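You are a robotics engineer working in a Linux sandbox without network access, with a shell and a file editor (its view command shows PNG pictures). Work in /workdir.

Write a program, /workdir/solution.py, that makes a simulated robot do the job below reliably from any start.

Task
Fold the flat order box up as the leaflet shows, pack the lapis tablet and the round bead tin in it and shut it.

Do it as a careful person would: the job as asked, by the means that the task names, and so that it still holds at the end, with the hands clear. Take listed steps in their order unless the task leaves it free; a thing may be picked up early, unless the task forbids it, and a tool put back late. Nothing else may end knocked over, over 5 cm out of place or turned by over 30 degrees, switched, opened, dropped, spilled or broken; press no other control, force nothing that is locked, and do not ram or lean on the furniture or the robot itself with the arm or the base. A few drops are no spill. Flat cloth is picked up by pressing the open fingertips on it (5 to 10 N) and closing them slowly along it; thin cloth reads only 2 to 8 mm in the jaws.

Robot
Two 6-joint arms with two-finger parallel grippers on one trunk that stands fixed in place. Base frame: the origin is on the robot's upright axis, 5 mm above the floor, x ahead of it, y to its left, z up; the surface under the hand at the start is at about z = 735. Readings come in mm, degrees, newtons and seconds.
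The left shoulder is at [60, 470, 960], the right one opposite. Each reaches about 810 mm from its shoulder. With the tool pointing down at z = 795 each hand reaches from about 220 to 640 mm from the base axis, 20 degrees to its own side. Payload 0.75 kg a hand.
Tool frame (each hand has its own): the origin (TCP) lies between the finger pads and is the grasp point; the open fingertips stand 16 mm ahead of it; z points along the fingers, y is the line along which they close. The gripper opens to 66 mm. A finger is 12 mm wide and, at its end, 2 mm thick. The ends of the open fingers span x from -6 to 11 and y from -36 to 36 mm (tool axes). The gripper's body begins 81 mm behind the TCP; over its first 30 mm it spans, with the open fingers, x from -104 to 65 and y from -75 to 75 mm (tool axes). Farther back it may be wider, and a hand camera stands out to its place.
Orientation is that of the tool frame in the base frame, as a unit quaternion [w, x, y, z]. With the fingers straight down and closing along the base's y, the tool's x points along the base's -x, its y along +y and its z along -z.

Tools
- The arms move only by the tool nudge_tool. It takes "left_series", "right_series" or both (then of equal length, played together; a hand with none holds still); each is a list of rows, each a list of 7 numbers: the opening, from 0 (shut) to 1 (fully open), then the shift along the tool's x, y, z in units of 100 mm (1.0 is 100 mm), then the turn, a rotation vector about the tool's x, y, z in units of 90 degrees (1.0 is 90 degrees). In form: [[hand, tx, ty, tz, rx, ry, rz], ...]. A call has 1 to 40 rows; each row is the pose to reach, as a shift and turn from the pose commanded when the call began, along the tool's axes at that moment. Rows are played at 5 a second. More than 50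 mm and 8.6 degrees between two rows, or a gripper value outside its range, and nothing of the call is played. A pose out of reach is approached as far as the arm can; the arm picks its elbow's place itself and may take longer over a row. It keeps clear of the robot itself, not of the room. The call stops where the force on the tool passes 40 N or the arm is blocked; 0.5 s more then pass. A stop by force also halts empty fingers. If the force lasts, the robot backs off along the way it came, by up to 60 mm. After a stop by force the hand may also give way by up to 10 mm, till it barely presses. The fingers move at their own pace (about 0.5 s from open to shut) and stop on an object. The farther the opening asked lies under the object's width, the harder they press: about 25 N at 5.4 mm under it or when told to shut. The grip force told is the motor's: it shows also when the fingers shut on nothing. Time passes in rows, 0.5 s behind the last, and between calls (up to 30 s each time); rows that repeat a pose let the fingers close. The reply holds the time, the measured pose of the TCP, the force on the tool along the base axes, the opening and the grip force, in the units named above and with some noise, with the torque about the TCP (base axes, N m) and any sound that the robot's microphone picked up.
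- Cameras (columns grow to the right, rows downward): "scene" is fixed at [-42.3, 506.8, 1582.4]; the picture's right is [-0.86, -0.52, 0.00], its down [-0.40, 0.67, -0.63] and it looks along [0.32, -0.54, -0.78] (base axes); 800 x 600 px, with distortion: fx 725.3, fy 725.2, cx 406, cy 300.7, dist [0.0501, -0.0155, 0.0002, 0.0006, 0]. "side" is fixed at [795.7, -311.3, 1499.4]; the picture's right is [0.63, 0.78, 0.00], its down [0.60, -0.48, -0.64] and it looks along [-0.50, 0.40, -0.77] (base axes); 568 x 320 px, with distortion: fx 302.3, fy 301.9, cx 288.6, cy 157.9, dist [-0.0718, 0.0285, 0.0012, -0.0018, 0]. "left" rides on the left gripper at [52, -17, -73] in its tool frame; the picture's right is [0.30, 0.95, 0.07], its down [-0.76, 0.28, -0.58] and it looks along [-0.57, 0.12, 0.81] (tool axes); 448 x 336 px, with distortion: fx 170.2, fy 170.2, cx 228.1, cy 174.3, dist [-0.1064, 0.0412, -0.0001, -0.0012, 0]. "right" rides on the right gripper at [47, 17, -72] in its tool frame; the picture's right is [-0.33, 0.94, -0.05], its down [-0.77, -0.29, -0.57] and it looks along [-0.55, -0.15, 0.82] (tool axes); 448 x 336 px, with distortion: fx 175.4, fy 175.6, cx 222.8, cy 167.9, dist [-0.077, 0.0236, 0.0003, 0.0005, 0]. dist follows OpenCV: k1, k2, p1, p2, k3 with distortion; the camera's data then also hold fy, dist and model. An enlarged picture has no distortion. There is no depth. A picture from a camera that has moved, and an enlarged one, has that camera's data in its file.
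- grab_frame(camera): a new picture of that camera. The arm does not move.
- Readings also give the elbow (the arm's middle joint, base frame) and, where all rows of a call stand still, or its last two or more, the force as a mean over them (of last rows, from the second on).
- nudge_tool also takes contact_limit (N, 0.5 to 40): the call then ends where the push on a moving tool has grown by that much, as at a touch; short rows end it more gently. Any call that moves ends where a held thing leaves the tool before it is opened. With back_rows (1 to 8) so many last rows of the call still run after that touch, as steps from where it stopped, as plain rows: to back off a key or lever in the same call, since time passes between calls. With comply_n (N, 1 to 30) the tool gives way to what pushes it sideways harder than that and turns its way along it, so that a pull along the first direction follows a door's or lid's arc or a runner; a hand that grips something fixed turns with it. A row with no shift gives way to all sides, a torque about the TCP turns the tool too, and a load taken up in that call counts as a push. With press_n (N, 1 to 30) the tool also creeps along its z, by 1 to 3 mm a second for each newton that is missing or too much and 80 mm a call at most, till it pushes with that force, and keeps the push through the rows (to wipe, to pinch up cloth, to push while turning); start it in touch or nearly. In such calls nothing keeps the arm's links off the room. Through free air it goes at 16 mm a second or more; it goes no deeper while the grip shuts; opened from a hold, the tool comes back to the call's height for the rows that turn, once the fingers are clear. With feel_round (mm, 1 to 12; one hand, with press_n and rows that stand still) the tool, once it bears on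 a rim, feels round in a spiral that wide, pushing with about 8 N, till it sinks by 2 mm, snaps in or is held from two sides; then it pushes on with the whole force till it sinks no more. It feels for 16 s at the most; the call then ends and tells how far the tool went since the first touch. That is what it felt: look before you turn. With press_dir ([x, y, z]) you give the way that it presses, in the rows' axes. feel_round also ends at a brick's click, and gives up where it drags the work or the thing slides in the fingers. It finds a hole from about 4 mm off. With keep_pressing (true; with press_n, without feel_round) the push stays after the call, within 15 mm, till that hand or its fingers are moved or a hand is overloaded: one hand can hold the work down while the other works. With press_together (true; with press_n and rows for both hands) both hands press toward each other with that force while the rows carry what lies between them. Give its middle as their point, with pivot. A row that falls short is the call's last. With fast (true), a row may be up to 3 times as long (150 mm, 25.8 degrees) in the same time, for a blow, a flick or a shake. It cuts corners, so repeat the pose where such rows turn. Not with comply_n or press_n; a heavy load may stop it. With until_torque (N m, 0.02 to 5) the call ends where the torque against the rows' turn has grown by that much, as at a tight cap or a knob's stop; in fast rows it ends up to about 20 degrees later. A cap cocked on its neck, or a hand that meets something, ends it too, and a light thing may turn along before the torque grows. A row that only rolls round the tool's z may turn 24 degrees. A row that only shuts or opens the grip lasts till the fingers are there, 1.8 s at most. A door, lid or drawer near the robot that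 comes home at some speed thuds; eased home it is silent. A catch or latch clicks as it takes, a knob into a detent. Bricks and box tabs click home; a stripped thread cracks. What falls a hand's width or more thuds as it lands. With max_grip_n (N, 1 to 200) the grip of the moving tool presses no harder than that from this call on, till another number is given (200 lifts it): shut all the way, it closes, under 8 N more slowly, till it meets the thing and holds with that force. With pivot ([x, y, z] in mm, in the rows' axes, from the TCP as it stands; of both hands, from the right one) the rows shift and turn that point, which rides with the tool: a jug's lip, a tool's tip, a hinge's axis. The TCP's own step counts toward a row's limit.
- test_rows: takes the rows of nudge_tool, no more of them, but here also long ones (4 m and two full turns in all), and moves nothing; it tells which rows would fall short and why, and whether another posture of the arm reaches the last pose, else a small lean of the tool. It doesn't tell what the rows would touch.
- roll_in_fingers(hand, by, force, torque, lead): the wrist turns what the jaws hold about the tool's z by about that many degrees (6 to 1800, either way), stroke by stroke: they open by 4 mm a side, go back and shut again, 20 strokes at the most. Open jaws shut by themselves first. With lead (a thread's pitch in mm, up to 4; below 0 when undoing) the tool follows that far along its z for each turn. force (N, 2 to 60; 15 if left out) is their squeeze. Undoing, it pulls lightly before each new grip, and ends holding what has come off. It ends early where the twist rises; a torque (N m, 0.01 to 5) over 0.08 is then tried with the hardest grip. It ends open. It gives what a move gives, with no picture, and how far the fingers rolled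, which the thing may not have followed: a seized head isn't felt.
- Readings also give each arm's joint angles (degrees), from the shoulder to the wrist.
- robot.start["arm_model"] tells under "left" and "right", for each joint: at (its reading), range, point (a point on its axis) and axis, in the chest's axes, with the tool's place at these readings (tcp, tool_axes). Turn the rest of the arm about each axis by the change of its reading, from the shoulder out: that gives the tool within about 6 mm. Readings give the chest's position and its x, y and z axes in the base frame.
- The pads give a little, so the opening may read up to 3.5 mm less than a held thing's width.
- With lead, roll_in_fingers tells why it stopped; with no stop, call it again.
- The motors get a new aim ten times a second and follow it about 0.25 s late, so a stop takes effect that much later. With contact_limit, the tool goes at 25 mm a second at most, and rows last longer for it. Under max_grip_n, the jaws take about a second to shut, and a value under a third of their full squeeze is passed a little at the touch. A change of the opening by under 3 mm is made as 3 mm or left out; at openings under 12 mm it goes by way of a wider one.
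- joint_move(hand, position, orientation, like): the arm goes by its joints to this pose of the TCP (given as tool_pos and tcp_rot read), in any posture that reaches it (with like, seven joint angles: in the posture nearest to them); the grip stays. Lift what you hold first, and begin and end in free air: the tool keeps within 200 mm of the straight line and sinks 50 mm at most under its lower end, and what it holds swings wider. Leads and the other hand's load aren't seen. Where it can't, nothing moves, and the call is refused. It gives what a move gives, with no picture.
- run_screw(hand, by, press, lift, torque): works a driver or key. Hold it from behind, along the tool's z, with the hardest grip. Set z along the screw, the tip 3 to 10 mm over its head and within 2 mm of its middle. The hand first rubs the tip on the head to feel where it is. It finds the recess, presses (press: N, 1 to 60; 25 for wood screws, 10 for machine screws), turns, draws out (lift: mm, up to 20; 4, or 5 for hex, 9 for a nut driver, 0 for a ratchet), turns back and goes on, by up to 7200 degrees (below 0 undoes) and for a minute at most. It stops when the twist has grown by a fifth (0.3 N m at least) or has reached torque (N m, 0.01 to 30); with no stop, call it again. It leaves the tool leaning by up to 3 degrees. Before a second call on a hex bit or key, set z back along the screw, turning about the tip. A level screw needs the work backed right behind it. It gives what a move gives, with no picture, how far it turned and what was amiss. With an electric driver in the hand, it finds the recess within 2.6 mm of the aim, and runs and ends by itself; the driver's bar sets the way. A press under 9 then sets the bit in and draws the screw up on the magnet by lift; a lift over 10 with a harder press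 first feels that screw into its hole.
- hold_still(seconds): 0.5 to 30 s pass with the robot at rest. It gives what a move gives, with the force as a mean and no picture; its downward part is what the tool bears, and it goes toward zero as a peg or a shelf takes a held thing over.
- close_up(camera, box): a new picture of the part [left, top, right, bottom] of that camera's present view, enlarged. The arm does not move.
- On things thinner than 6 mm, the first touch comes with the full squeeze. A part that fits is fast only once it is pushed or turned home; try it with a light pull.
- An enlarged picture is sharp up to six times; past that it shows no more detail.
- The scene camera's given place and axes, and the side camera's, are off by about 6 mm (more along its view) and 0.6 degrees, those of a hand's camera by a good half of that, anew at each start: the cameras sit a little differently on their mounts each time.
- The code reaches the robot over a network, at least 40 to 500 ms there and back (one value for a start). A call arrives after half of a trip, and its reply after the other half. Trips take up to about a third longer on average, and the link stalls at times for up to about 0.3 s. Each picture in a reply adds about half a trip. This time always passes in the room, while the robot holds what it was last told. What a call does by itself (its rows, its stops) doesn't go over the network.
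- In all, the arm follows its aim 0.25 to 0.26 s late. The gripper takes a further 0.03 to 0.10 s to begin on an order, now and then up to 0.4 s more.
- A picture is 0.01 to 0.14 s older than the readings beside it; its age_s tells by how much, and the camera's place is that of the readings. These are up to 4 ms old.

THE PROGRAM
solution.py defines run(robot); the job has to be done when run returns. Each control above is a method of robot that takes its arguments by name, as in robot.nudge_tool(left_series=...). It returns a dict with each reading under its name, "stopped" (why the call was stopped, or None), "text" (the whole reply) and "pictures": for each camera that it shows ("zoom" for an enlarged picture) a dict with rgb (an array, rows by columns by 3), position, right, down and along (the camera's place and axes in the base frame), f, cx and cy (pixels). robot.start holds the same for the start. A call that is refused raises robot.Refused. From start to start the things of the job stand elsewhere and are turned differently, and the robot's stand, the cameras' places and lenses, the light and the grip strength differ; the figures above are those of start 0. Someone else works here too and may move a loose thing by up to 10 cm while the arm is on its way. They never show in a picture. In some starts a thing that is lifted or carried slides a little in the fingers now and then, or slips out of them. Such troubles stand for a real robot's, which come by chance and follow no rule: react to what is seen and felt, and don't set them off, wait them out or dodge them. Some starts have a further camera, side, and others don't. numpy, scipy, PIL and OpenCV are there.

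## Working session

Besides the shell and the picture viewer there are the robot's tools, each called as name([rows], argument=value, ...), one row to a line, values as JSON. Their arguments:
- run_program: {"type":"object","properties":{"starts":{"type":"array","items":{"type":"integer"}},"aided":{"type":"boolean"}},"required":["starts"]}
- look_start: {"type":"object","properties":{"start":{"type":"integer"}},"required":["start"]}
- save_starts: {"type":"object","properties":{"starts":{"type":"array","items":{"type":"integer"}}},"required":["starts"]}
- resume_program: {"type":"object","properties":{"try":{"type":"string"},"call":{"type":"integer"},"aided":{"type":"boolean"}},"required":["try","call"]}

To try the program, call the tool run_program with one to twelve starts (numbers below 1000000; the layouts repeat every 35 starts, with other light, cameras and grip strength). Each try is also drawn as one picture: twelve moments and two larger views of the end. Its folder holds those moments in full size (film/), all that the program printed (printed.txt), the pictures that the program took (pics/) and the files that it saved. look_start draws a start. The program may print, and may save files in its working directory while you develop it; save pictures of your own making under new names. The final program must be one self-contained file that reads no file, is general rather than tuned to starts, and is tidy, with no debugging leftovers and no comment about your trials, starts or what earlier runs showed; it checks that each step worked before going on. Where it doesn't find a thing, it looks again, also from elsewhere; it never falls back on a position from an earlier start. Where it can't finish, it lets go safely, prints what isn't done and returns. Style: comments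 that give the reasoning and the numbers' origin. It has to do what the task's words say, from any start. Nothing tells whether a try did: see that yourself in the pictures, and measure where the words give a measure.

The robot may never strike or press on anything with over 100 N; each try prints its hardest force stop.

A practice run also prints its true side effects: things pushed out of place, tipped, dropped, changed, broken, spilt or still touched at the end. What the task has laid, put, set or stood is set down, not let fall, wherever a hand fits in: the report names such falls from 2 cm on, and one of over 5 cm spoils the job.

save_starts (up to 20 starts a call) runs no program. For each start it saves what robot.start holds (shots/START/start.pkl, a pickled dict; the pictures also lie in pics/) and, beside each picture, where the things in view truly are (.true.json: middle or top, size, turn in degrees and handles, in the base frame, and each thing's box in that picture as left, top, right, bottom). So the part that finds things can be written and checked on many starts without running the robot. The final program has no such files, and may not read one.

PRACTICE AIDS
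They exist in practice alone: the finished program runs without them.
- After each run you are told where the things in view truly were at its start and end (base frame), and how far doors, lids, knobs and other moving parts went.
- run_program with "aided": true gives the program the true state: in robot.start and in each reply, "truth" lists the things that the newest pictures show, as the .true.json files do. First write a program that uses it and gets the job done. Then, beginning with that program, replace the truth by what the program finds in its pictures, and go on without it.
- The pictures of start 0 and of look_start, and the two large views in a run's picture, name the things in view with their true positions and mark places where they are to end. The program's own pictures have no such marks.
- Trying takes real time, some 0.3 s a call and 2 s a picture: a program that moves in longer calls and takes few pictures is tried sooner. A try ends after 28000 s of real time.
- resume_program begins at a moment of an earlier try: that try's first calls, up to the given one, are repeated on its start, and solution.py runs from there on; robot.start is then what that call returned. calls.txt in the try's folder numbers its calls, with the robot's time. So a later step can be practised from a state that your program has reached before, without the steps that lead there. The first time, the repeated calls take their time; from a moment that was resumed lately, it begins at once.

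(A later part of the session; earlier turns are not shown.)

```bash
cd /workdir && cat src/20_arm.py src/30_box.py
```

```text
# ---------------------------------------------------------------- the arms

TIP = pose([4, 0, 16])      # every pose in this program is that of the fingertips, not the TCP
OPEN = 66.0
ROW_UNITS = np.repeat([100., 90.], 3)
# Link lengths, from the joint points in arm_model: the upper arm is cranked 60 by 300.
UPPER, CRANK = np.hypot(60, 300), np.degrees(np.arctan2(60, 300))
FOREARM, HAND = 300.0, 200.0
TOOL_AT_ZERO = np.array([[0, 0, 1.], [0, 1, 0], [-1, 0, 0]])
# A joint rests off its command by SAG degrees per N m of weight, give or take the PLAY that
# friction holds it in (measured as reading minus command; the rest is learnt while moving).
SAG = np.array([.26, .175, .11, .55, .43, 1.6])
PLAY = np.array([.21, .6, .48, .2, .27, .25])
PLAY_PER_NM = np.array([0, .07, 0, 0, 0, 0])

# A point of a path: the fingertips' pose, the opening (None keeps it) and a force to bear on with.
Step = namedtuple("Step", "pose grip push", defaults=(None, np.zeros(3)))


class Arm:
    """One arm's kinematics, with the errors between command, reading and true pose."""

    def __init__(self, name, start):
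        model = start["arm_model"][name]
        self.name = name
        self.side = 1 if name == "left" else -1
        self.shoulder = np.add(model["point"][1], [0, 0, start["chest position"][2]])
        self.limits = np.delete(model["range"], 2, 0)
        self.offset = np.zeros(6)       # true joint angle minus reading
        self.flex = np.zeros(6)         # more of that, per N m of weight
        self.way = np.zeros(6)          # which way each joint last turned, -1 to 1
        self.learnt = np.zeros((2, 6))  # what SAG and PLAY miss, turning down and turning up
        self.update(start)
        self.sent = self.q
        self.goal = self.tip
        self.grip = self.width
        self.push = np.zeros(3)
        self.free = True
        self.in_step = False            # whether `sent` is known, or only guessed from the reading

    def update(self, reply):
        w, *xyz = reply[self.name + "_tcp_rot"]
        axes = Rotation.from_quat([*xyz, w]).as_matrix()
        self.read = pose(reply[self.name + "_tool_pos"], axes) @ TIP
        # The pose is steadier than the angles told; these only pick the wrist's posture.
        told = np.delete(reply[self.name + "_joint angles"], 2)
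        told[[0, 3, 5]] *= -self.side
        self.q = self.solve(self.read, told)
        self.width = reply[self.name + "_grip_width"]
        self.force = np.array(reply[self.name + "_wrist_force"])

    def chain(self, q):
        """Fingertip pose, elbow, wrist and the six joint axes."""
        waist = rz(q[0])
        elbow = self.shoulder + waist @ ry(q[1] + CRANK) @ Z * UPPER
        fore = waist @ ry(q[1] + q[2] - 90) @ rx(q[3])
        wrist = elbow + fore[:, 0] * FOREARM
        hand = fore @ ry(q[4]) @ rx(q[5])
        axes = np.array([Z, waist[:, 1], waist[:, 1], fore[:, 0], fore[:, 1], hand[:, 0]])
        return pose(wrist + hand[:, 0] * HAND, hand @ TOOL_AT_ZERO) @ TIP, elbow, wrist, axes

    def forward(self, q):
        return self.chain(q)[0]

    def tcp(self, q):
        return self.forward(q) @ inv(TIP)

    def solve(self, T, like=None):
        """Joint angles for a pose; out of reach, those of the stretched arm."""
        w = apply(T, -TIP[:3, 3] - HAND * Z) - self.shoulder
        d = np.clip(norm(w), 50, UPPER + FOREARM - .01)
        q0 = heading(w)
        q1 = heading([w[2], norm(w[:2])]) - CRANK - np.degrees(
            np.arccos((UPPER ** 2 + d * d - FOREARM ** 2) / (2 * UPPER * d)))
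        q2 = CRANK + np.degrees(np.arccos((d * d - UPPER ** 2 - FOREARM ** 2) / (2 * UPPER * FOREARM)))
        W = (rz(q0) @ ry(q1 + q2 - 90)).T @ T[:3, :3] @ TOOL_AT_ZERO.T
        q = np.array([q0, q1, q2, heading([-W[2, 0], W[1, 0]]),
                      np.degrees(np.arccos(np.clip(W[0, 0], -1, 1))), heading([W[0, 2], W[0, 1]])])
        flipped = wrap(q * [1, 1, 1, 1, -1, 1] + [0, 0, 0, 180, 0, 180])
        if like is not None and abs(flipped - like).sum() < abs(q - like).sum():
            return flipped
        return q

    def slack(self, q):
        """Degrees left to the nearest joint limit, or to an elbow too straight to steer."""
        return min((q - self.limits[:, 0]).min(), (self.limits[:, 1] - q).min(), q[2] - CRANK - 10)

    def body(self, q, opening):
        """Balls (x, y, z, radius) that cover the fingers, the rest of the hand and the forearm."""
        T, elbow, wrist, _ = self.chain(q)
        hand = hand_balls(round(opening))
        forearm = np.linspace([*wrist, 36], [*elbow, 42], 7)
        return np.vstack([np.column_stack([apply(T, hand[:, :3]), hand[:, 3]]), forearm])

    def weight(self, q):
        """Torque of the links' weight on each joint, N m (rough masses: only its shape matters)."""
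        T, elbow, wrist, axes = self.chain(q)
        places = np.array([self.shoulder, self.shoulder, elbow, wrist, wrist, wrist])
        torque = np.zeros(6)
        for kg, centre, borne_by in ((.8, .3 * self.shoulder + .7 * elbow, 2), (.75, (elbow + wrist) / 2, 3),
                                     (.9, apply(T, [-16, 0, -136]), 6)):
            lever = (centre - places) / 1000
            torque[:borne_by] += (9.81 * kg * (lever[:, 0] * axes[:, 1] - lever[:, 1] * axes[:, 0]))[:borne_by]
        return torque

    def torque(self, q, force):
        """Joint torques, N m, that make the fingertips bear on with this force."""
        T, elbow, wrist, axes = self.chain(q)
        places = np.array([self.shoulder, self.shoulder, elbow, wrist, wrist, wrist])
        return (np.cross(T[:3, 3] - places, force) * axes).sum(1) / 1000

    def true_pose(self, q):
        return self.forward(q + self.offset + self.flex * self.weight(q))

    @property
    def tip(self):
        return self.true_pose(self.q)

    def reading_for(self, T, like=None):
        q = self.solve(T, like)
        return q - self.offset - self.flex * self.weight(q)

    def lag(self, q, way):
        """Reading minus command for joints that came to rest turning that way."""
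        load = self.weight(q)
        learnt = (self.learnt[0] * (1 - way) + self.learnt[1] * (1 + way)) / 2
        return SAG * load - way * (PLAY + PLAY_PER_NM * abs(load)) + learnt

    def learn(self, rate):
        miss = np.clip(self.q - self.sent - self.lag(self.q, self.way), -.6, .6)
        self.learnt[0] += rate * miss * (self.way < -.9)
        self.learnt[1] += rate * miss * (self.way > .9)
        self.learnt = np.clip(self.learnt, -1.5, 1.5)


class Arms:
    """Moves both arms through true fingertip poses, ahead of their sag and friction."""

    def __init__(self, robot):
        self.robot = robot
        self.left, self.right = self.both = Arm("left", robot.start), Arm("right", robot.start)
        self.clicks = 0

    def other(self, arm):
        return self.left if arm is self.right else self.right

    def call(self, tool, **arguments):
        reply = getattr(self.robot, tool)(**arguments)
        for arm in self.both:
            arm.update(reply)
        self.clicks += reply["text"].count("click")
        return reply

    def swing(self, arm, T):
        """Go by the joints, through free air. This also tells us the command anew."""
        q = arm.reading_for(T)
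        way = np.sign(q - arm.q)
        sent = q - arm.lag(q, way)
        tcp = arm.tcp(sent)
        like = np.insert(sent, 2, 0)
        like[[0, 4, 6]] *= -arm.side
        self.call("joint_move", hand=arm.name, position=tcp[:3, 3].tolist(), like=like.tolist(),
                  orientation=np.roll(Rotation.from_matrix(tcp[:3, :3]).as_quat(), 1).tolist())
        arm.way, arm.sent, arm.goal, arm.in_step = way, sent, T, True

    def move(self, paths, speed=120, free=True, rest=0, **options):
        """Follow {arm: [Step or pose, ...]} at `speed` mm/s; lists of equal length go in step.
        `free` says that the hands end in the air, so the joints' lag can be learnt from them."""
        legs = {arm: [p if isinstance(p, Step) else Step(p) for p in (path if isinstance(path, list) else [path])]
                for arm, path in paths.items()}
        rows = {arm: [] for arm in legs}
        state = {arm: (Step(arm.goal, arm.grip, arm.push), arm.way,
                       arm.q if arm.free else arm.reading_for(arm.goal, arm.q)) for arm in legs}
        for k in range(max(map(len, legs.values()))):
            ends = {arm: leg[min(k, len(leg) - 1)] for arm, leg in legs.items()}
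            spans = {arm: between(state[arm][0].pose, ends[arm].pose) for arm in legs}
            # Five rows a second. A degree of turn counts as 4 mm, what it moves the wrist by,
            # and a newton as 1 mm, what the arm gives under it.
            length = max(max(norm(s[:3]), 4 * norm(s[3:]), norm(ends[arm].push - state[arm][0].push))
                         for arm, s in spans.items())
            count = int(length * 5 / speed + .9) or 1
            for arm, end in ends.items():
                begin, way, q = state[arm]
                end = end._replace(grip=begin.grip) if end.grip is None else end
                for t in np.arange(1, count + 1) / count:
                    before, q = q, arm.reading_for(begin.pose @ small(spans[arm] * t), q)
                    if arm.slack(q) < 2:
                        raise Trouble(f"the {arm.name} arm cannot reach {q.round()}")
                    way = np.clip(way + (q - before) / .04, -1, 1)
                    push = begin.push + (end.push - begin.push) * t
                    extra = SAG * arm.torque(q, push) if push.any() else 0
                    if end.push.any():
                        way = way * np.minimum(1, abs(q - before) / .02)   # at rest, friction needs no help
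                    rows[arm].append((q - arm.lag(q, way) + extra, begin.grip + (end.grip - begin.grip) * t))
                state[arm] = end, way, q
        for arm in legs:
            rows[arm] += rows[arm][-1:] * rest
            (arm.goal, arm.grip, arm.push), arm.way, _ = state[arm]
            arm.free = free
        done = self.play(rows, options)
        if done and free:
            for arm in legs:
                arm.learn(.5)
        return done

    def play(self, rows, options):
        """Send joint-space rows as nudges, halving any that pass 50 mm or 8.6 degrees."""
        todo = [{arm: (arm.tcp(q), grip) for arm, (q, grip) in zip(rows, row)} for row in zip(*rows.values())]
        while todo:
            first = last = {arm: (arm.tcp(arm.sent), arm.grip) for arm in self.both}
            series = []
            while todo and len(series) < 40:
                steps = {arm: between(last[arm][0], T) for arm, (T, _) in todo[0].items()}
                if any(norm(s[:3]) > 49 or norm(s[3:]) > 8.3 for s in steps.values()):
                    todo.insert(0, {arm: (last[arm][0] @ small(s / 2), todo[0][arm][1]) for arm, s in steps.items()})
                    continue
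                last = todo.pop(0)
                series.append({arm: [grip / OPEN, *(between(first[arm][0], T) / ROW_UNITS).tolist()]
                               for arm, (T, grip) in last.items()})
                if any(norm(row[4:]) > 1.3 for row in series[-1].values()):
                    break       # a rotation vector wraps round at half a turn
            reply = self.call("nudge_tool", **options,
                              **{arm.name + "_series": [row[arm] for row in series] for arm in last})
            for arm, (T, _) in last.items():
                arm.sent = arm.solve(T @ TIP, arm.q)
            if reply["stopped"] or "short by" in reply["text"]:
                for arm in self.both:
                    arm.sent, arm.in_step = arm.q - arm.lag(arm.q, 0 * arm.way), False
                let_go = re.search(r"row (\d+).*left the tool", reply["text"])
                if not let_go:
                    for arm in self.both:
                        arm.goal, arm.push = arm.tip, np.zeros(3)
                    return False
                # Card that gives way in the jaws stops a call like a lost load, and slackens both
                # hands. Go on: whoever carries something checks the grip afterwards.
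                left = [{arm: (first[arm][0] @ small(row[1:] * ROW_UNITS), row[0] * OPEN) for arm, row in both.items()}
                        for both in series[int(let_go[1]) - 1:]]
                todo = [{**first, **row} for row in left + todo]
        return True

    def settle(self, arm, within=1.0):
        """Repeat the goal until the fingertips read that near to it."""
        for _ in range(4):
            if norm(between(arm.tip, arm.goal)[:3]) < within:
                break
            self.move({arm: arm.goal})


# ---------------------------------------------------------------- the box

# The blank as it lies flat, in mm from the middle of its floor, measured in pictures of it:
# y runs to the front wall, x to the far side, z up from the table.
CARD = 3.0
SIDE_X, EAR_Y, FRONT_Y, BACK_Y, WING_X = 81.5, 73.3, 76.5, -76.7, 77.0      # creases
WALL = 48.0
LID_Y, FLAP_Y = BACK_Y - WALL, -267.9
FRONT_END, BACK_END = 177.5, -307.0
EAR_IN, EAR_OUT = 84.5, 127.3
SIDES = {-1: "near", 1: "far"}

# `out` points from the crease at `hinge` out over the panel.
Panel = namedtuple("Panel", "parent hinge out outline")


def mirrored(*half):
    return np.array(half + tuple((-x, y) for x, y in half[::-1]), np.float32)


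def make_panels():
    panels = {
        "floor": Panel(None, BACK_Y * Y, Y, mirrored((SIDE_X, BACK_Y), (SIDE_X, FRONT_Y))),
        "front wall": Panel("floor", FRONT_Y * Y, Y, mirrored((82.6, FRONT_Y), (82.6, 124.6))),
        "wall top": Panel("front wall", 124.6 * Y, Y, mirrored((78.3, 124.6), (78.3, 131.4))),
        "inner wall": Panel("wall top", 131.4 * Y, Y, mirrored(
            (78.3, 131.4), (75.5, FRONT_END), (62, FRONT_END), (60, 180.5), (29, 180.5), (27, FRONT_END))),
        "back wall": Panel("floor", BACK_Y * Y, -Y, mirrored((81.3, LID_Y), (81.3, BACK_Y))),
        "lid": Panel("back wall", LID_Y * Y, -Y, mirrored((77.3, FLAP_Y), (77.3, LID_Y))),
        "flap": Panel("lid", FLAP_Y * Y, -Y, mirrored((60.5, BACK_END), (72, FLAP_Y)))}
    for k, name in SIDES.items():
        def shape(*corners):
            return (np.array(corners) * [k, 1])[::k].astype(np.float32)

        panels[name + " side"] = Panel("floor", k * SIDE_X * X, k * X, shape(
            (SIDE_X, -EAR_Y), (129.3, -EAR_Y), (129.3, EAR_Y), (SIDE_X, EAR_Y)))
        panels[name + " front ear"] = Panel(name + " side", EAR_Y * Y, Y, shape(
            (EAR_IN, EAR_Y), (EAR_OUT, EAR_Y), (EAR_OUT, 113.6), (117.3, 133), (EAR_IN, 133)))
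        panels[name + " back ear"] = Panel(name + " side", -EAR_Y * Y, -Y, shape(
            (EAR_IN, -127.6), (117.5, -127.6), (EAR_OUT, -108), (EAR_OUT, -EAR_Y), (EAR_IN, -EAR_Y)))
        panels[name + " wing"] = Panel("lid", k * WING_X * X, k * X, shape(
            (WING_X, -260), (117, -245), (117, -174), (109, -158), (101, -146), (93, -137), (85, -132),
            (WING_X, -131)))
    return panels


PANELS = make_panels()


def rim(outline, step=4):
    """Points along an anticlockwise outline, clear of its corners, and its outward normals there."""
    points, normals = [], []
    for a, b in zip(outline, np.roll(outline, -1, 0)):
        length, along = norm(b - a), unit(b - a)
        for t in np.linspace(2.5, length - 2.5, int((length - 3) / step)):
            points.append([*a + along * t, CARD / 2])
            normals.append([along[1], -along[0], 0])
    return np.array(points), np.array(normals)


RIMS = {name: rim(panel.outline) for name, panel in PANELS.items()}


def slab(name):
    """The corners of a panel's two faces."""
    outline = PANELS[name].outline
    return [np.column_stack([outline, np.full(len(outline), z)]) for z in (0, CARD)]


def creased(name, angle):
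    """How a fold of `angle` degrees moves a panel against its parent."""
    panel = PANELS[name]
    hinge = panel.hinge + CARD / 2 * Z
    turn = rx(angle * panel.out[1]) if panel.out[1] else ry(-angle * panel.out[0])
    return pose(hinge - turn @ hinge, turn)


class Box:
    """Where the box stands and how far each crease is folded. The floor's angle is how far the
    tray is tipped up about its back crease."""

    def __init__(self, frame, angles=None):
        self.frame = frame
        self.angles = dict(angles or dict.fromkeys(PANELS, 0.0))

    def folded(self, changes):
        return Box(self.frame, {**self.angles, **changes})

    def put(self, frame):
        return Box(frame, self.angles)

    def places(self):
        """For each panel, the pose that takes its flat coordinates into the base frame."""
        places = {None: self.frame}
        for name, panel in PANELS.items():
            places[name] = places[panel.parent] @ creased(name, self.angles[name])
        del places[None]
        return places

    def faces(self):
        return [apply(T, face) for name, T in self.places().items() for face in slab(name)]

    def edges(self):
        return np.vstack([apply(T, RIMS[name][0][::3]) for name, T in self.places().items()])

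    def swept(self, frame):
        """Its edges all along the way to another place."""
        way = between(self.frame, frame)
        return np.vstack([self.put(self.frame @ small(way * part)).edges() for part in np.linspace(0, 1, 6)])

    def variants(self, folds):
        """The box with each choice from {crease: angles}."""
        return [self.folded(dict(zip(folds, angles))) for angles in product(*folds.values())]

    def moving(self, folds):
        """The corners that these choices move, in all their places."""
        corners = np.array([np.vstack(box.faces()) for box in self.variants(folds)])
        return corners[:, np.ptp(corners, axis=0).max(1) > 1].reshape(-1, 3)
```

```bash
cd /workdir && cat src/35_vision.py
```

```text
# ---------------------------------------------------------------- pictures

CARD_COLOUR = np.array([1.16, 1, .84])      # its mean hue over many cameras; each is balanced to it


def told_pose(picture):
    axes = np.column_stack([picture["right"], picture["down"], picture["along"]])
    return pose(picture["position"], Rotation.from_matrix(axes).as_matrix())


class Camera:
    """What has to be put right in a camera's place and colours."""

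    def __init__(self, name, picture, arm):
        self.name, self.arm, self.gain = name, arm, np.ones(3)
        self.told = inv(arm.read) @ told_pose(picture) if arm else told_pose(picture)
        self.mount = self.told      # its true pose; for a hand camera, seen from the fingertips

    def true_pose(self, view):
        error = self.mount @ inv(self.told)
        if self.arm:
            error = self.arm.true_pose(view.q) @ error @ inv(self.arm.forward(view.q))
        return error @ view.told

    def balance(self, view, blank):
        points = apply(blank.frame, Grid((-60, -260), (60, 160), 10).at(CARD))
        rgb = view.colours(view.pixels(points))[:, view.shows(points)[1]]
        if rgb.shape[1] > 50:
            self.gain = self.gain * CARD_COLOUR / np.median(rgb / rgb[1], 1)


class View:
    """A picture, the camera that took it, and the balls that stood in its way."""

    def __init__(self, camera, picture, screens):
        self.camera, self.screens = camera, screens
        self.rgb = cv2.GaussianBlur(picture["rgb"].astype(np.float32), (0, 0), .7) + 8
        self.focal = np.array([picture["f"], picture.get("fy", picture["f"])])
        self.centre = np.array([picture["cx"], picture["cy"]])
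        self.dist = np.zeros(5) if picture.get("dist") is None else picture["dist"]
        self.size = np.array(self.rgb.shape[1::-1])
        self.told = told_pose(picture)
        self.q = camera.arm and camera.arm.q
        self.pose = camera.true_pose(self)

    def pixels(self, points, camera=None):
        p = apply(inv(self.pose if camera is None else camera), points)
        x, y = (np.clip(p[..., i] / np.maximum(p[..., 2], 1), -3, 3) for i in (0, 1))
        k1, k2, p1, p2, k3 = self.dist
        r2 = x * x + y * y
        bent = np.minimum(r2, 1.5 * norm(self.centre / self.focal) ** 2)   # the model holds in view only
        scale = 1 + bent * (k1 + bent * (k2 + bent * k3))
        return self.centre + self.focal * np.stack([x * scale + 2 * p1 * x * y + p2 * (r2 + 2 * x * x),
                                                    y * scale + 2 * p2 * x * y + p1 * (r2 + 2 * y * y)], -1)

    def grain(self, points):
        """How many mm a pixel covers at these points."""
        return np.maximum(apply(inv(self.pose), points)[..., 2], 1) / self.focal[0]

    def sees(self, points):
        at = self.pixels(points)
        rays, centres = points - self.pose[:3, 3], self.screens[:, :3] - self.pose[:3, 3]
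        lengths = norm(rays, axis=-1, keepdims=True)
        along = np.float32(rays / lengths) @ np.float32(centres.T)
        grazing = np.sqrt(np.maximum((centres ** 2).sum(1) - (self.screens[:, 3] + 3) ** 2, 0))
        return ((at > 1) & (at < self.size - 2)).all(-1) & ~((along > grazing) & (along < lengths)).any(-1)

    def colours(self, pixels):
        """Red, green and blue at these pixels; outside the picture black."""
        found = cv2.remap(self.rgb, pixels.astype(np.float32).reshape(len(pixels), -1, 2), None,
                          cv2.INTER_LINEAR, borderValue=(1, 1, 1))
        return np.moveaxis(found.reshape(*pixels.shape[:-1], 3) * self.camera.gain, -1, 0)

    def shows(self, points):
        """Which of these points are in sight, and which of them look like card and like mat."""
        seen, rgb = self.sees(points), self.colours(self.pixels(points))
        return seen, seen & is_card(rgb), seen & is_mat(rgb)

    def shadows(self, box):
        """The parts of the table that the box's faces hide."""
        eye, table = self.pose[:3, 3], box.frame[2, 3]
        return [eye + (face - eye) * (eye[2] - table) / np.maximum(eye[2] - face[:, 2:], 10) for face in box.faces()]

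    def across(self, points, along, outward):
        """Pixels of points on edges that run `along`, and the picture's normals of these edges."""
        at = self.pixels(points)
        normals = (self.pixels(points + along) - at)[:, ::-1] * [1, -1]
        normals /= norm(normals, axis=1, keepdims=True) + 1e-9
        return at, normals * np.sign((normals * (self.pixels(points + outward) - at)).sum(1, keepdims=True))

    def find_edges(self, at, normals, reach, judge):
        """Search `reach` pixels along the normals for the sharpest step that `judge` accepts."""
        steps = np.arange(-reach - 3, reach + 3.1, .5)
        rgb = self.colours(at[:, None] + normals[:, None] * steps[:, None])
        slope = abs(rgb[:2, :, 5:-7] - rgb[:2, :, 7:-5]).sum(0)
        merit = slope * judge(rgb[:, :, :-12], rgb[:, :, 12:]) * (np.minimum(rgb[0, :, :-12], rgb[0, :, 12:]) > 8)
        rows, best = np.arange(len(at)), merit.argmax(1).clip(1, slope.shape[1] - 2)
        before, peak, after = (slope[rows, best + i] for i in (-1, 0, 1))
        shift = steps[6:-6][best] + np.clip((after - before) / (4 * peak - 2 * before - 2 * after + 1e-6), -1, 1) / 2
        return at + normals * shift[:, None], merit[rows, best] > 14


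def warmth(rgb):
    """About 0.24 for card, 0 for grey, and below that for the mat."""
    return np.log(rgb[0] / np.sqrt(rgb[1] * rgb[2]))


def greenness(rgb):
    """About -0.02 for card, paper and the arms; for the mat 0.04 under glare, else 0.1 or more."""
    return np.log(rgb[1] / rgb[0] ** .6 / rgb[2] ** .4)


def is_card(rgb):
    return (warmth(rgb) > .05) & (rgb[0] > 70)


def is_mat(rgb):
    return (greenness(rgb) > .025) & (rgb[1] > np.maximum(rgb[0], .72 * rgb[2])) & (rgb[1] > 40)


def card_on_mat(inside, outside):
    return (warmth(inside) > np.maximum(warmth(outside) + .2, .03)) & (outside[1] > 1.05 * outside[0])


def finger_on_anything(inside, outside):
    return (inside.max(0) < 110) & (outside[1] > 1.4 * inside[1])


class Outline:
    """Edges found in a picture, and the points of a model that belong on them."""

    def __init__(self, view, places):
        self.view, self.places, self.points = view, places, {}
        self.found, self.normals = np.zeros((2, 0, 2))

    def search(self, name, points, at, normals, reach, judge):
        if len(points):
            found, good = self.view.find_edges(at, normals, reach, judge)
            self.points[name] = points[good]
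            self.found, self.normals = np.vstack([self.found, found[good]]), np.vstack([self.normals, normals[good]])

    def model(self, places=None):
        places = places or self.places
        return np.vstack([np.zeros((0, 3))] + [apply(places[name], p) for name, p in self.points.items()])

    def misses(self, places=None, camera=None):
        """Pixels by which the model would miss the edges from these places or this camera."""
        return ((self.view.pixels(self.model(places), camera) - self.found) * self.normals).sum(1)


def box_outline(view, box, reach):
    """Where the box's edges stand against the mat."""
    outline, mask = Outline(view, box.places()), paint(view.size, map(view.pixels, box.faces()))
    for name, T in outline.places.items():
        points, out = RIMS[name]
        sight = apply(inv(T), view.pose[:3, 3]) - points
        # Of a cut edge's two borders, the outline is the one between a seen and an unseen face.
        face = -np.sign((sight * out).sum(1) * sight[:, 2])[:, None] * Z
        points = points + face * CARD / 2
        at, normals = view.across(apply(T, points), np.cross(out, Z) @ T[:3, :3].T, (out + face) @ T[:3, :3].T)
        bare = lookup(mask, at + 3 * normals) + lookup(mask, at + 5 * normals) == 0
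        bare &= ((at > 4) & (at < view.size - 5)).all(1) & view.sees(apply(T, points))
        outline.search(name, points[bare], at[bare], normals[bare], reach, card_on_mat)
    return outline


def finger_outline(view, reach):
    """Where the ends of its own open fingers show in a hand camera whose pose is told from them."""
    edges = []
    for side in (1, -1):
        flats = [0, -side, -FINGER_GAP], [0, side, FINGER_GAP + FINGER_THICKENS]
        for v, flat in enumerate(flats):
            edges += [(on_finger(side, OPEN, u, v, 0), X, flat, Z) for u in np.linspace(-.7, .7, 5)]
            for u in (1, -1):
                edge = on_finger(side, OPEN, u, v, np.arange(3, 22, 2))
                edges += [(point, edge[1] - edge[0], flat, [u, 0, FINGER_WIDENS + u * FINGER_DRIFT]) for point in edge]
    points, along, one, other = np.array(edges).transpose(1, 0, 2)
    sight = view.pose[:3, 3] - points
    bare = (sight * one).sum(1) * (sight * other).sum(1) < 0
    outline = Outline(view, {"hand": np.eye(4)})
    outline.search("hand", points[bare], *view.across(points[bare], along[bare], (one + other)[bare]),
                   reach, finger_on_anything)
    return outline


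def fit_camera(view, outline_within, reaches=(16, 8, 4, 2), doubt=(20, 4)):
    """Move the view's camera, by about `doubt` mm and degrees at most, until an outline fits.
    Gives the number of edge points that agree and the covariance of the camera's pose."""
    first = view.pose
    shift = np.zeros(6)
    for reach in reaches:
        outline = outline_within(reach)
        shift, covariance = robust_fit(lambda v: outline.misses(camera=first @ small(v)) * 4 / reach,
                                       np.repeat(doubt, 3), shift)
        view.pose = first @ small(shift)
    return (abs(outline.misses()) < .7).sum(), covariance


def fit_box(views, box):
    """The box's place and folds, near the given ones, that best fit its outline in all views, and
    how many mm its place is still in doubt. A hand camera counts for more than a fixed one, since
    it shares what is left of its arm's errors."""
    def shaped(v):
        return Box(box.frame @ pose([*v[:2], 0], rz(v[2])), {n: box.angles[n] + d for n, d in zip(PANELS, v[3:])})

    def misses(v):
        places, shifts = shaped(v).places(), v[3 + len(PANELS):].reshape(-1, 3)
        return np.concatenate([outline.misses(places, pose(shift) @ outline.view.pose)
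                               for outline, shift in zip(outlines, shifts)]) * grain / np.hypot(reach / 4, grain / 2)

    doubt = np.concatenate([[15, 15, 5], [2] * len(PANELS)] + [[.5, .5, 1.5] if v.camera.arm else [2, 2, 1] for v in views])
    values = 0. * doubt
    for reach in (20, 10, 5, 3):
        outlines = [box_outline(v, shaped(values), np.clip(round(reach / v.grain(box.frame[:3, 3])), 2, 30)) for v in views]
        grain = np.concatenate([outline.view.grain(outline.model()) for outline in outlines])
        # Neighbouring edge points err together, so ten of them count as one.
        values, covariance = robust_fit(misses, doubt, values, 3, .1)
    return shaped(values), np.sqrt(np.diag(covariance)[:3] @ [1, 1, 4])


def misfit(views, box):
    """The share of the box that looks like mat."""
    points = np.vstack([apply(T, (RIMS[name][0] + RIMS[name][0].mean(0)) / 2) for name, T in box.places().items()])
    seen, _, mat = np.sum([view.shows(points) for view in views], (0, 2))
    return mat / max(seen, 1)


def find_box(view, box):
    """The best place in a picture for this shape, with card inside it and mat around it, for
    either way round. Each comes with a score between 0 and 1."""
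    place = box.frame[:3, 3]
    _, card, mat = np.float32(view.shows(TABLE.at(place[2])))
    sight, near, found = view.pose[:3, 3] - place, Grid((-350, -350), (350, 350), TABLE.cell), []
    for turn in range(-90, 270, 5):
        inside = near.paint(face - face[:, 2:] * sight / sight[2] for face in box.put(pose(axes=rz(turn))).faces())
        ring = ~inside & (near.distance(inside) < 20)
        score = cv2.filter2D(card - mat, -1, inside / inside.sum(), borderType=cv2.BORDER_CONSTANT)
        score *= cv2.filter2D(mat, -1, ring / ring.sum(), borderType=cv2.BORDER_CONSTANT)
        found.append((score.max(), box.put(pose([*TABLE.xy.reshape(-1, 2)[score.argmax()], place[2]], rz(turn)))))
    return [max(half, key=lambda scored: scored[0]) for half in (found[:36], found[36:])]


def fluting(view, T, name):
    """How strongly the flutes show where a panel's cut edge would be: light and dark take turns
    along it every few mm, which gives 0.1 or more, against 0.02 on plain card."""
    points, out = RIMS[name]
    cut = (out[:, 0] * np.sign(points[:, 0]) > .7) & ((apply(inv(T), view.pose[:3, 3]) * out).sum(1) > (points * out).sum(1))
    if not cut.any():
        return 0
    ends = apply(T, points[cut, None] + np.cross(out[cut], Z)[:, None] * np.arange(-3, 4)[:, None])
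    rgb = view.colours(view.pixels(ends))
    steps = np.minimum(abs(np.log(rgb[0, :, 2:] / rgb[0, :, :-2])), .25).mean(1)
    return (steps * view.sees(ends[:, 3]) * (warmth(rgb).min(1) > 0)).mean()


def likeness(views, boxes, near):
    """For each box, the mm² of this grid where it would hide card, less twice those of mat."""
    scores = np.zeros(len(boxes))
    for view in views:
        _, card, mat = np.float32(view.shows(near.at(boxes[0].frame[2, 3])))
        scores += [(card - 2 * mat)[near.paint(view.shadows(box))].sum() for box in boxes]
    return scores * near.cell ** 2


def fit_folds(views, box, folds):
    """The best choice from {crease: angles}. A panel should hide card and no mat, and have flutes
    at its edge; where neither tells, the angle nearest to the expected one wins."""
    boxes, corners = box.variants(folds), box.moving(folds)
    border = 20 + np.ptp(corners[:, 2])
    # Scaled so that a strip of 1 mm along an edge, flutes of 0.01 and 10 degrees weigh the same.
    width = max(np.ptp(PANELS[name].outline @ PANELS[name].out[1::-1]) for name in folds)
    scores = likeness(views, boxes, Grid(corners.min(0) - border, corners.max(0) + border, 1.5)) / (2 * width)
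    for (i, variant), name in product(enumerate(boxes), folds):
        scores[i] -= abs(variant.angles[name] - box.angles[name]) / 10
        if name.endswith(("side", "ear", "wing")):
            scores[i] += sum(100 * max(0, fluting(view, variant.places()[name], name) - .04) for view in views)
    return boxes[scores.argmax()]


def recognise(views, box, folds):
    """The box near where it is expected. Where the arms hide most of it, it is taken to be there."""
    for _ in range(1 + bool(folds)):
        shaped = fit_folds(views, box, folds) if folds else box
        fitted, doubt = fit_box(views, shaped)
        if doubt > 3:
            return shaped
        box = box.put(fitted.frame)
    return fitted


# The two things to pack: length, width, height and corner radius. Sizes differ by up to 8 %.
ITEMS = {"tablet": np.array([76.5, 48.5, 17, 8]), "tin": np.array([53, 53, 18, 26.5])}
Item = namedtuple("Item", "name frame size")        # frame: middle of its underside, x along its length


def alike(item):
    """The frames from which an item looks the same."""
    return [item.frame @ pose(axes=rz(turn)) for turn in range(0, 360, 30 if item.name == "tin" else 180)]


def beyond(size, points):
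    """How far points, told in its frame, lie outside an item's outline."""
    out = abs(points) - size[:2] / 2 + size[3]
    return norm(np.maximum(out, 0), axis=-1) + np.minimum(out.max(-1), 0) - size[3]


def find_item(views, name, area, box, allowed):
    """The place in this grid where an item's shape shows neither the mat nor the box, and its
    surroundings do; None if there is no such place."""
    base, looks, ground = box.frame[2, 3], 1e-9, 0
    # The tin's side mirrors the mat, so only its lid tells. Sharper views count for more.
    for view, height in product(views, (17, 12 if name == "tin" else 2)):
        points = area.at(base + height)
        seen, card, mat = view.shows(points)
        card &= lookup(cv2.dilate(paint(view.size, map(view.pixels, box.faces())), None, iterations=3), view.pixels(points)) > 0
        weight = np.maximum(view.grain(points), 1) ** -2
        looks, ground = looks + seen * weight, ground + (card | mat) * weight
    solid = np.float32(np.clip(1 - 4 * ground / looks, -1, 1) * (looks > 1e-9))
    reach = area.cell * round(60 / area.cell)
    near, best, found = Grid((-reach, -reach), (reach, reach), area.cell), 1.2, None
    for scale, turn in product((.94, 1, 1.06), [0] if name == "tin" else range(0, 180, 4)):
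        size = ITEMS[name] * scale
        outside = beyond(size, near.xy @ rz(turn)[:2, :2])
        inner, outer = (outside < 0) * np.exp(outside / 8), (outside > 0) * np.exp(-outside / 5)
        score = cv2.filter2D(solid, -1, inner / inner.sum() - outer / outer.sum(), borderType=cv2.BORDER_CONSTANT)
        score *= allowed
        if score.max() > best:
            best = score.max()
            found = Item(name, pose([*area.xy.reshape(-1, 2)[score.argmax()], base], rz(turn)), size)
    return found
```

```bash
cd /workdir && cat src/37_eyes.py src/40_room.py; cat dry.py; cat src/dev.py
```

```text
class Eyes:
    """Takes the pictures."""

    def __init__(self, robot, arms):
        self.robot, self.arms = robot, arms
        pictures, hands = robot.start["pictures"], {arm.name: arm for arm in arms}
        self.cameras = {name: Camera(name, picture, hands.get(name)) for name, picture in pictures.items()}
        self.fixed = [name for name in pictures if name not in hands]
        self.first = {name: self.develop(name, picture) for name, picture in pictures.items()}

    def develop(self, name, picture):
        screens = []
        for arm in self.arms:
            q = arm.solve(arm.tip)
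            body, upper_arm = arm.body(q, arm.width), np.linspace([*arm.chain(q)[1], 42], [*arm.shoulder, 50], 7)
            screens += [body[:8]] if arm.name == name else [body, upper_arm]
        return View(self.cameras[name], picture, np.vstack(screens))

    def whole(self, name):
        return self.develop(name, self.robot.grab_frame(camera=name)["pictures"][name])

    def close_ups(self, points, arms):
        """Views of these points from the fixed cameras and these arms, as far as they are in sight."""
        views = []
        for name in [arm.name for arm in arms] + self.fixed:
            camera, lens = self.cameras[name], self.first[name]
            at = lens.pixels(points, camera.arm.tip @ camera.mount if camera.arm else camera.mount)
            low, high = (np.clip(corner, 0, lens.size).astype(int) for corner in (at.min(0), at.max(0)))
            if (high - low > .7 * lens.size).any():
                views.append(self.whole(name))
            elif (high - low > 10).all():
                reply = self.robot.close_up(camera=name, box=[*low.tolist(), *high.tolist()])
                views.append(self.develop(name, reply["pictures"]["zoom"]))
        return views


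def padded(points, by):
    return np.vstack([points + by * way for way in (X, -X, Y, -Y)])


# ---------------------------------------------------------------- calibration

# A hand camera's pose as measured against the blank while it lay in its place number `lie`,
# or, with no `lie`, against its own fingers.
Sighting = namedtuple("Sighting", "camera q lie pose weight")

# How far each error may be expected to go: joint offsets, flex per N m, the camera's mount.
ERROR_SIZES = np.array([2, 2, 2, 2, 2, 2, .01, .08, .25, 1, 1, 1, 3, 3, 4, .5, .5, .5])
# What the errors leave unexplained at the fingertips, in mm and degrees.
ARM_SCATTER, FINGER_SCATTER = np.repeat([.6, .15], 3), np.repeat([.2, 1.], 3)


class Calibration:
    """Finds the errors of the arms' readings, with the flat blank as the target."""

    def __init__(self, cameras):
        self.cameras, self.sightings, self.lies = cameras, [], []
        self.errors = np.zeros((2, len(ERROR_SIZES)))

    def note(self, view, lie, T, covariance, scatter):
        lever = inv(view.camera.mount)[:3, 3]
        scatter = scatter * np.block([[np.eye(3), np.cross(np.eye(3), np.radians(lever))], [np.zeros((3, 3)), np.eye(3)]])
        self.sightings.append(Sighting(view.camera, view.q, lie, T, inv(np.linalg.cholesky(covariance + scatter @ scatter.T))))

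    def sight_fingers(self, view):
        view.pose = view.camera.told
        count, covariance = fit_camera(view, lambda reach: finger_outline(view, reach), (14, 8, 4, 2), (3, .35))
        if count > 25:
            self.note(view, None, view.pose, covariance, FINGER_SCATTER)
        view.pose = view.camera.true_pose(view)
        return count > 25

    def sight_blank(self, view):
        blank = Box(self.lies[-1])
        view.pose = view.camera.true_pose(view)
        count, covariance = fit_camera(view, lambda reach: box_outline(view, blank, reach), (24, 16, 8, 4, 2))
        if count > 70:
            self.note(view, len(self.lies) - 1, inv(blank.frame) @ view.pose, covariance, ARM_SCATTER)
            self.solve()
        return count > 70

    def misses(self, sighting):
        camera = sighting.camera
        expected = camera.mount
        if sighting.lie is not None:
            expected = inv(self.lies[sighting.lie]) @ camera.arm.true_pose(sighting.q) @ expected
        return sighting.weight @ between(sighting.pose, expected)

    def solve(self):
        """Set the arms' errors and the blank's places to fit all sightings."""
        def misses(change):
            values = first + change
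            self.errors = values[:self.errors.size].reshape(2, -1)
            for camera, errors in zip(self.cameras, self.errors * ERROR_SIZES):
                camera.arm.offset, camera.arm.flex, camera.mount = errors[:6], errors[6:12], camera.told @ small(errors[12:])
            height, *lies = values[self.errors.size:]
            self.lies = [pose([x, y, height], rz(turn)) for x, y, turn in np.reshape(lies, (-1, 3))]
            return np.concatenate([self.errors.ravel(), change[self.errors.size:] / 100, *map(self.misses, self.sightings)])

        first = np.r_[self.errors.ravel(), self.lies[-1][2, 3],
                      np.ravel([[*T[:2, 3], heading(T[:, 0])] for T in self.lies])]
        misses(least_squares(misses, 0 * first, loss="soft_l1", f_scale=2, max_nfev=30, ftol=1e-4).x)

    def agrees(self):
        """Whether the blank has lain still in its last place. If not, those sightings are dropped."""
        last = len(self.lies) - 1
        fits = [abs(self.misses(s)).max() < 6 for s in self.sightings if s.lie == last]
        if fits.count(True) >= 6 and fits.count(False) < 2:
            return True
        self.sightings = [s for s in self.sightings if s.lie != last]
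        self.solve()
        return False


# ---------------------------------------------------------------- keeping clear

DECK_FRONT, DECK_TOP = 173, 842     # the robot's own deck, between its shoulders
LEAFLET_HEIGHT, LEAFLET_LEAN = 280, .2      # its board leans back by more than this per mm of height
AMPLE = 20                          # mm of room to spare, beyond which more is no better


def hands_margin(one, other):
    """The hands' places are known well against each other and the card, and the balls stand out
    over them by 2 mm or more, so there each mm counts four times."""
    return 4 * ((cdist(one[:, :3], other[:, :3]) - one[:, None, 3] - other[:, 3]).min() + 2)


class Room:
    """The table, and what the arms have to keep clear of."""

    def __init__(self):
        self.table = 738.0      # about; the cameras find it to a mm
        self.to_edge = self.to_leaflet = np.full(TABLE.xy.shape[:2], 999.)

    def chart(self, views, blank):
        """The mat's outline is the table's. What hides much of it from all views is the leaflet."""
        def parts(mask):
            return cv2.connectedComponents(cv2.morphologyEx(np.uint8(mask), cv2.MORPH_OPEN, np.ones((3, 3))))[1]

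        seen, _, votes = np.sum([view.shows(TABLE.at(self.table)) for view in views], 0)
        mat = votes > seen / 6
        free = parts(mat | (TABLE.distance(TABLE.paint(blank.faces())) < 8))
        free = free == lookup(free, TABLE.index(blank.frame[:3, 3]))
        table = TABLE.hull(TABLE.xy[free & mat])
        x, y = np.moveaxis(TABLE.xy, -1, 0)
        hidden = ~free & ((TABLE.distance(table) < -20) | (x > 400) & (y < 100))
        wide = parts(TABLE.distance(hidden) < -28)      # wider than an item
        leaflet = np.isin(wide, wide[(wide > 0) & (x > 560) & (abs(y - blank.frame[1, 3]) < 250)])
        self.to_edge, self.to_leaflet = -TABLE.distance(table), TABLE.distance(hidden & (TABLE.distance(leaflet) < 42))

    def footing(self, points):
        """How far these points are from the table's edge; its wooden border is over 20 mm wide."""
        return lookup(self.to_edge, TABLE.index(points)) + 20

    def from_leaflet(self, points):
        height = points[..., 2] - self.table
        beside = lookup(self.to_leaflet, TABLE.index(points - LEAFLET_LEAN * height[..., None] * X))
        return np.maximum(beside, height - LEAFLET_HEIGHT) - 3

    def margin(self, arm, step, card):
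        """Room to spare for an arm at this step, in mm, and its body there. A degree to a joint's
        limit, or to the straight wrist that cannot be steered, counts as 2 mm."""
        q = arm.solve(step.pose)
        body = arm.body(q, step.grip)
        x, _, z, radius = body.T
        deck = np.hypot(np.maximum(x - DECK_FRONT, 0), np.maximum(z - DECK_TOP, 0))
        deck += np.minimum(np.maximum(x - DECK_FRONT, z - DECK_TOP), 0)
        q = q - arm.offset
        # The fingers may touch the table and the card.
        return min(AMPLE, 2 * (arm.slack(q) - 5), 2 * (q[4] - 10), (deck - radius).min(),
                   (self.from_leaflet(body[:, :3]) - radius).min(), 2 * (z - radius - self.table)[8:].min(),
                   4 * ((cdist(body[8:, :3], card) - radius[8:, None]).min(initial=AMPLE) + 3)), body


def slanted(arm, lean, tilt=0.0, turn=0.0):
    """A hand that leans back toward its own side, tilts its top along x, and closes along x."""
    return rz(turn) @ ry(tilt) @ aim([0, -arm.side * sin(lean), -cos(lean)], arm.side * X)


class Mover(Arms):
    """Takes the hands from one piece of work to the next."""

    def __init__(self, robot, room):
        super().__init__(robot)
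        self.room = room
        self.card = np.zeros((0, 3))    # points along the box's edges

    def margin(self, arm, steps):
        """Room to spare along a path, with the other hand where it is."""
        other = self.other(arm)
        beside = other.body(other.solve(other.tip), other.width)
        return min(min(spare, hands_margin(body, beside) / 2)
                   for spare, body in (self.room.margin(arm, step, self.card) for step in steps))

    def over(self, arm, T, height):
        lowest = (arm.body(arm.solve(T), OPEN) @ [0, 0, 1, -1]).min()
        return raised(T, max(0, self.room.table + height - lowest))

    def lift(self, arm, height):
        """Let go of any push and rise until all of the hand is that high over the table."""
        T = self.over(arm, arm.goal, height)
        if T[2, 3] > arm.goal[2, 3] + 3 or arm.push.any():
            self.move({arm: [arm.goal, T]}, 160)

    def cross(self, arm, step, height):
        """Rise, and cross by the joints, clear of the other arm, to the place above `step`."""
        self.lift(arm, height)
        first, last = arm.solve(arm.goal), arm.solve(self.over(arm, step.pose, height))

        def by_way_of(*stops):
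            return [Step(arm.forward(q), step.grip) for a, b in zip(stops, stops[1:])
                    for q in np.linspace(a, b, int(abs(b - a).max() / 7) + 2)[1:]]

        def aside(q, back, out, up):
            return arm.solve(pose([-back, arm.side * out, up]) @ arm.forward(q))

        def spare(steps):
            dip = max(self.over(arm, s.pose, height)[2, 3] - s.pose[2, 3] for s in steps)
            return min(self.margin(arm, steps), AMPLE + 10 - 2 * dip)

        route = by_way_of(first, last)
        if spare(route) < AMPLE:
            route = max([route] + [by_way_of(first, aside(first, *by), aside(last, *by), last) for by in (
                (0, 40, 20), (0, 90, 40), (0, 150, 60), (0, 0, 80), (50, 0, 40), (50, 80, 60))], key=spare)
        if spare(route) < -6:
            raise Trouble(f"the {arm.name} hand has no way through")
        if not self.move({arm: route}, 200):
            raise Trouble(f"the {arm.name} hand met something on its way")


# dry run of solution.py with drawn pictures: catches python errors
import sys,numpy as np,cv2,fake,geo,time
n=int(sys.argv[1]); G={'__name__':'sol'}; exec(compile(open('solution.py').read(),'solution.py','exec'),G); globals().update({k:v for k,v in G.items() if k not in('print','__name__','G')})
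SAG[:]=0;PLAY[:]=0;PLAY_PER_NM[:]=0
T=geo.truth(n); c,R,th=geo.frame(T); W=dict(box=Box(pose(c-1.5*Z,R)),held=None); z=c[2]-1.5
IT={k:pose([*T[t]['centre'][:2],z],rz(T[t]['yaw'])) for k,t in(('tablet','lapis tablet'),('tin','round bead tin'))}
know=Bench.know
def k2(b,box):
    know(b,box)
    if sys._getframe(1).f_code.co_name not in('look','measure','adopt_calibration'): W['box']=box
Bench.know=k2
rk=Bench.rake
def r2(b,i): IT[i.name][:2,3]+=75*unit((b.left.shoulder-i.frame[:3,3])[:2]); rk(b,i)
Bench.rake=r2
class F(fake.Fake):
    def nudge_tool(s,**k):
        r=fake.Fake.nudge_tool(s,**k); tip=s.getp('left')@TIP; w=k['left_series'][-1][0]*66 if 'left_series' in k else None
        if W['held']: IT[W['held'][0]]=tip@W['held'][1]
        if w is not None:
            W['held']=None
            for m,Fm in IT.items():
                if norm((Fm-tip)[:3,3])<12 and 25<w<ITEMS[m][1]: W['held']=m,inv(tip)@Fm; r['left_grip_width']=ITEMS[m][1]-1
        return r
    def grab_frame(s,camera,box=None):
        p=dict(s.start['pictures'][camera]); P=told_pose(p); H,Wd=p['rgb'].shape[:2]
        if camera in s.arms: P=s.getp(camera)@s.mount[camera]; p.update(position=P[:3,3],right=P[:3,0],down=P[:3,1],along=P[:3,2])
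        if box: k=min(640/(box[2]-box[0]),640/(box[3]-box[1])); p.update(f=p['f']*k,fy=p['f']*k,cx=(p['cx']-box[0])*k,cy=(p['cy']-box[1])*k,dist=None); Wd,H=int((box[2]-box[0])*k),int((box[3]-box[1])*k)
        p['rgb']=im=np.full((H,Wd,3),120,np.uint8); v=View(Camera('x',p,None),p,None)
        def poly(q,col):
            q=np.vstack([np.linspace(a,b,12) for a,b in zip(q,np.roll(q,-1,0))]); cv2.fillPoly(im,[np.int32(v.pixels(q)*16)],col,cv2.LINE_AA,4)
        poly([[180,-800,z],[900,-800,z],[900,520,z],[180,520,z]],(70,110,95)); poly([[680,c[1]-100,z],[680,c[1]+100,z],[740,c[1]+100,z+270],[740,c[1]-100,z+270]],(230,)*3); poly([[680,c[1]-100,z],[680,c[1]+100,z],[820,c[1]+100,z],[820,c[1]-100,z]],(230,)*3)
        for f in W['box'].faces(): poly(f,(186,160,134))
        for m,Fm in IT.items():
            sz=ITEMS[m]; d=np.array([[cos(a),sin(a)] for a in range(5,360,30)]); o=d*sz[3]+np.sign(d)*(sz[:2]/2-sz[3])
            for h in(0,8,17): poly(apply(Fm,np.c_[o,[h]*len(o)]),(50,50,130))
        if camera in s.arms:
            for sd in(1,-1): cv2.fillConvexPoly(im,cv2.convexHull(np.int32(16*v.pixels(apply(s.getp(camera)@TIP,[on_finger(sd,s.r[camera+'_grip_width'],a,b,d) for a in(1,-1) for b in(0,1) for d in(0,50)])))),(30,)*3,cv2.LINE_AA,4)
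        s.np+=1
        s.r['text']='stops so click' if W['box'].angles['inner wall']>50 else ''
        return {'pictures':{'zoom' if box else camera:p},'text':''}
    close_up=grab_frame
f=F(n); f.np=0; exec(open('src/devhand.py').read(),G); f.G=G; f.arms={h:Arm(h,f.start) for h in('left','right')}; f.mount={h:inv(f.getp(h))@told_pose(f.start['pictures'][h]) for h in f.arms}; f.r['pictures']={}
if 'CFG' in G: G['CFG'].update(state=None,extra=None,film=()); del f.start['truth']
G['run'](f); print('pictures',f.np)
if 'CFG' in G: print(open('out.txt').read().replace('\n',' | '))
import pickle
np.set_printoptions(precision=1,suppress=True,linewidth=220)
SHORT={'right side':'Rs','left side':'Ls','right front ear':'Rf','left front ear':'Lf','right back ear':'Rb','left back ear':'Lb','front wall':'F','wall top':'T','inner wall':'I','back wall':'Bk','lid':'Lid','right lid wing':'Rw','left lid wing':'Lw','lid flap':'Fl'}
class Spy:
    """dev wrapper: logs all calls"""
    def __init__(s,robot):
        s.r=robot; s.start=robot.start; s.Refused=robot.Refused; s.log=[]; s.n=0; s.T={n:{'now':0} for n in SHORT.values()}; s.seen=set(); s.eat('start',{},robot.start)
    def eat(s,name,k,r):
        d={a:b for a,b in r.items() if a!='pictures'}; d['pics']={c:{a:b for a,b in p.items() if a!='rgb'} for c,p in r.get('pictures',{}).items()}
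        d['call']=name; d['n']=s.n; s.log.append(d); s.t=r.get('time_s',getattr(s,'t',0))
        if r.get('truth'):
            for t in r['truth']:
                n=t['name'].replace('flat order box','').strip() or 'B'; n=SHORT.get(n,n); s.T[n]=t; s.seen.add(n)
        odd=[l for l in r.get('text','').split('\n') if l and not l.startswith(('stops so','time_s','left_','right_','chest','left joints','right joints'))]
        if odd and name not in('grab_frame','close_up'): print('  #',s.n,'|'.join(odd)[:130])
    def __getattr__(s,name):
        def f(**k):
            r=getattr(s.r,name)(**k); s.n+=1; s.eat(name,k,r); return r
        return f
    def save(s): pickle.dump(s.log,open('log.pkl','wb'))
    def state(s):
        if 'B' not in s.T: return ''
        b=s.T['B']; return f"B{[int(v) for v in b['centre']]} {wrap(b['yaw']-180):.0f} t{b.get('tilt',0):.0f} "+' '.join(f"{n}{s.T[n]['now']:.0f}" for n in SHORT.values() if n in s.seen and abs(s.T[n]['now'])>.6)
    def zoom(s,p,size=400,cam='scene'):
        c=s.cams[cam]; q=np.asarray(p)-c['position']; z=q@c['along']; u=c['f']*q@c['right']/z+c['cx']; v=c['f']*q@c['down']/z+c['cy']; w=size/2*c['f']/z; H,W=c['shape']
        return s.close_up(camera=cam,box=[int(max(0,u-w)),int(max(0,v-w*.75)),int(min(W,u+w)),int(min(H,v+w*.75))])
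    def frame(s,z):
        P=[];Q=[]
        for n,k,p in(('B','centre',(0,0)),('Rs','pivot',(-81.5,0)),('Ls','pivot',(81.5,0)),('F','pivot',(0,76.5)),('Bk','pivot',(0,-76.7)),('T','pivot',(0,124.6)),('Lid','pivot',(0,-124.7)),('Fl','pivot',(0,-267.9))):
            if n not in s.seen: continue
            if n=='T': p=(0,76.5+48.1*cos(s.T['F']['now']))
            if n=='Lid': p=(0,-76.7-48*cos(s.T['Bk']['now']))
            if n=='Fl': p=(0,-76.7-48*cos(s.T['Bk']['now'])-143.2*cos(s.T['Bk']['now']+s.T['Lid']['now']))
            P.append(complex(*p)); Q.append(complex(*s.T[n][k][:2]))
        P=np.array(P);Q=np.array(Q); w=((Q-Q.mean())*np.conj(P-P.mean())).sum(); w/=abs(w); c=Q.mean()-w*P.mean()
        return pose([c.real,c.imag,z],rz(np.degrees(np.angle(w))))
def cams_of(start): return {n:{**{k:v for k,v in c.items() if k!='rgb'},'shape':c['rgb'].shape[:2]} for n,c in start['pictures'].items()}

import builtins
_out=open('out.txt','w')
def print(*a,sep=' '): builtins.print(__import__('re').sub(' +',' ',sep.join(map(str,a))).replace('[ ','[').replace('. ',' ').replace('.]',']'),file=_out,flush=True)
```

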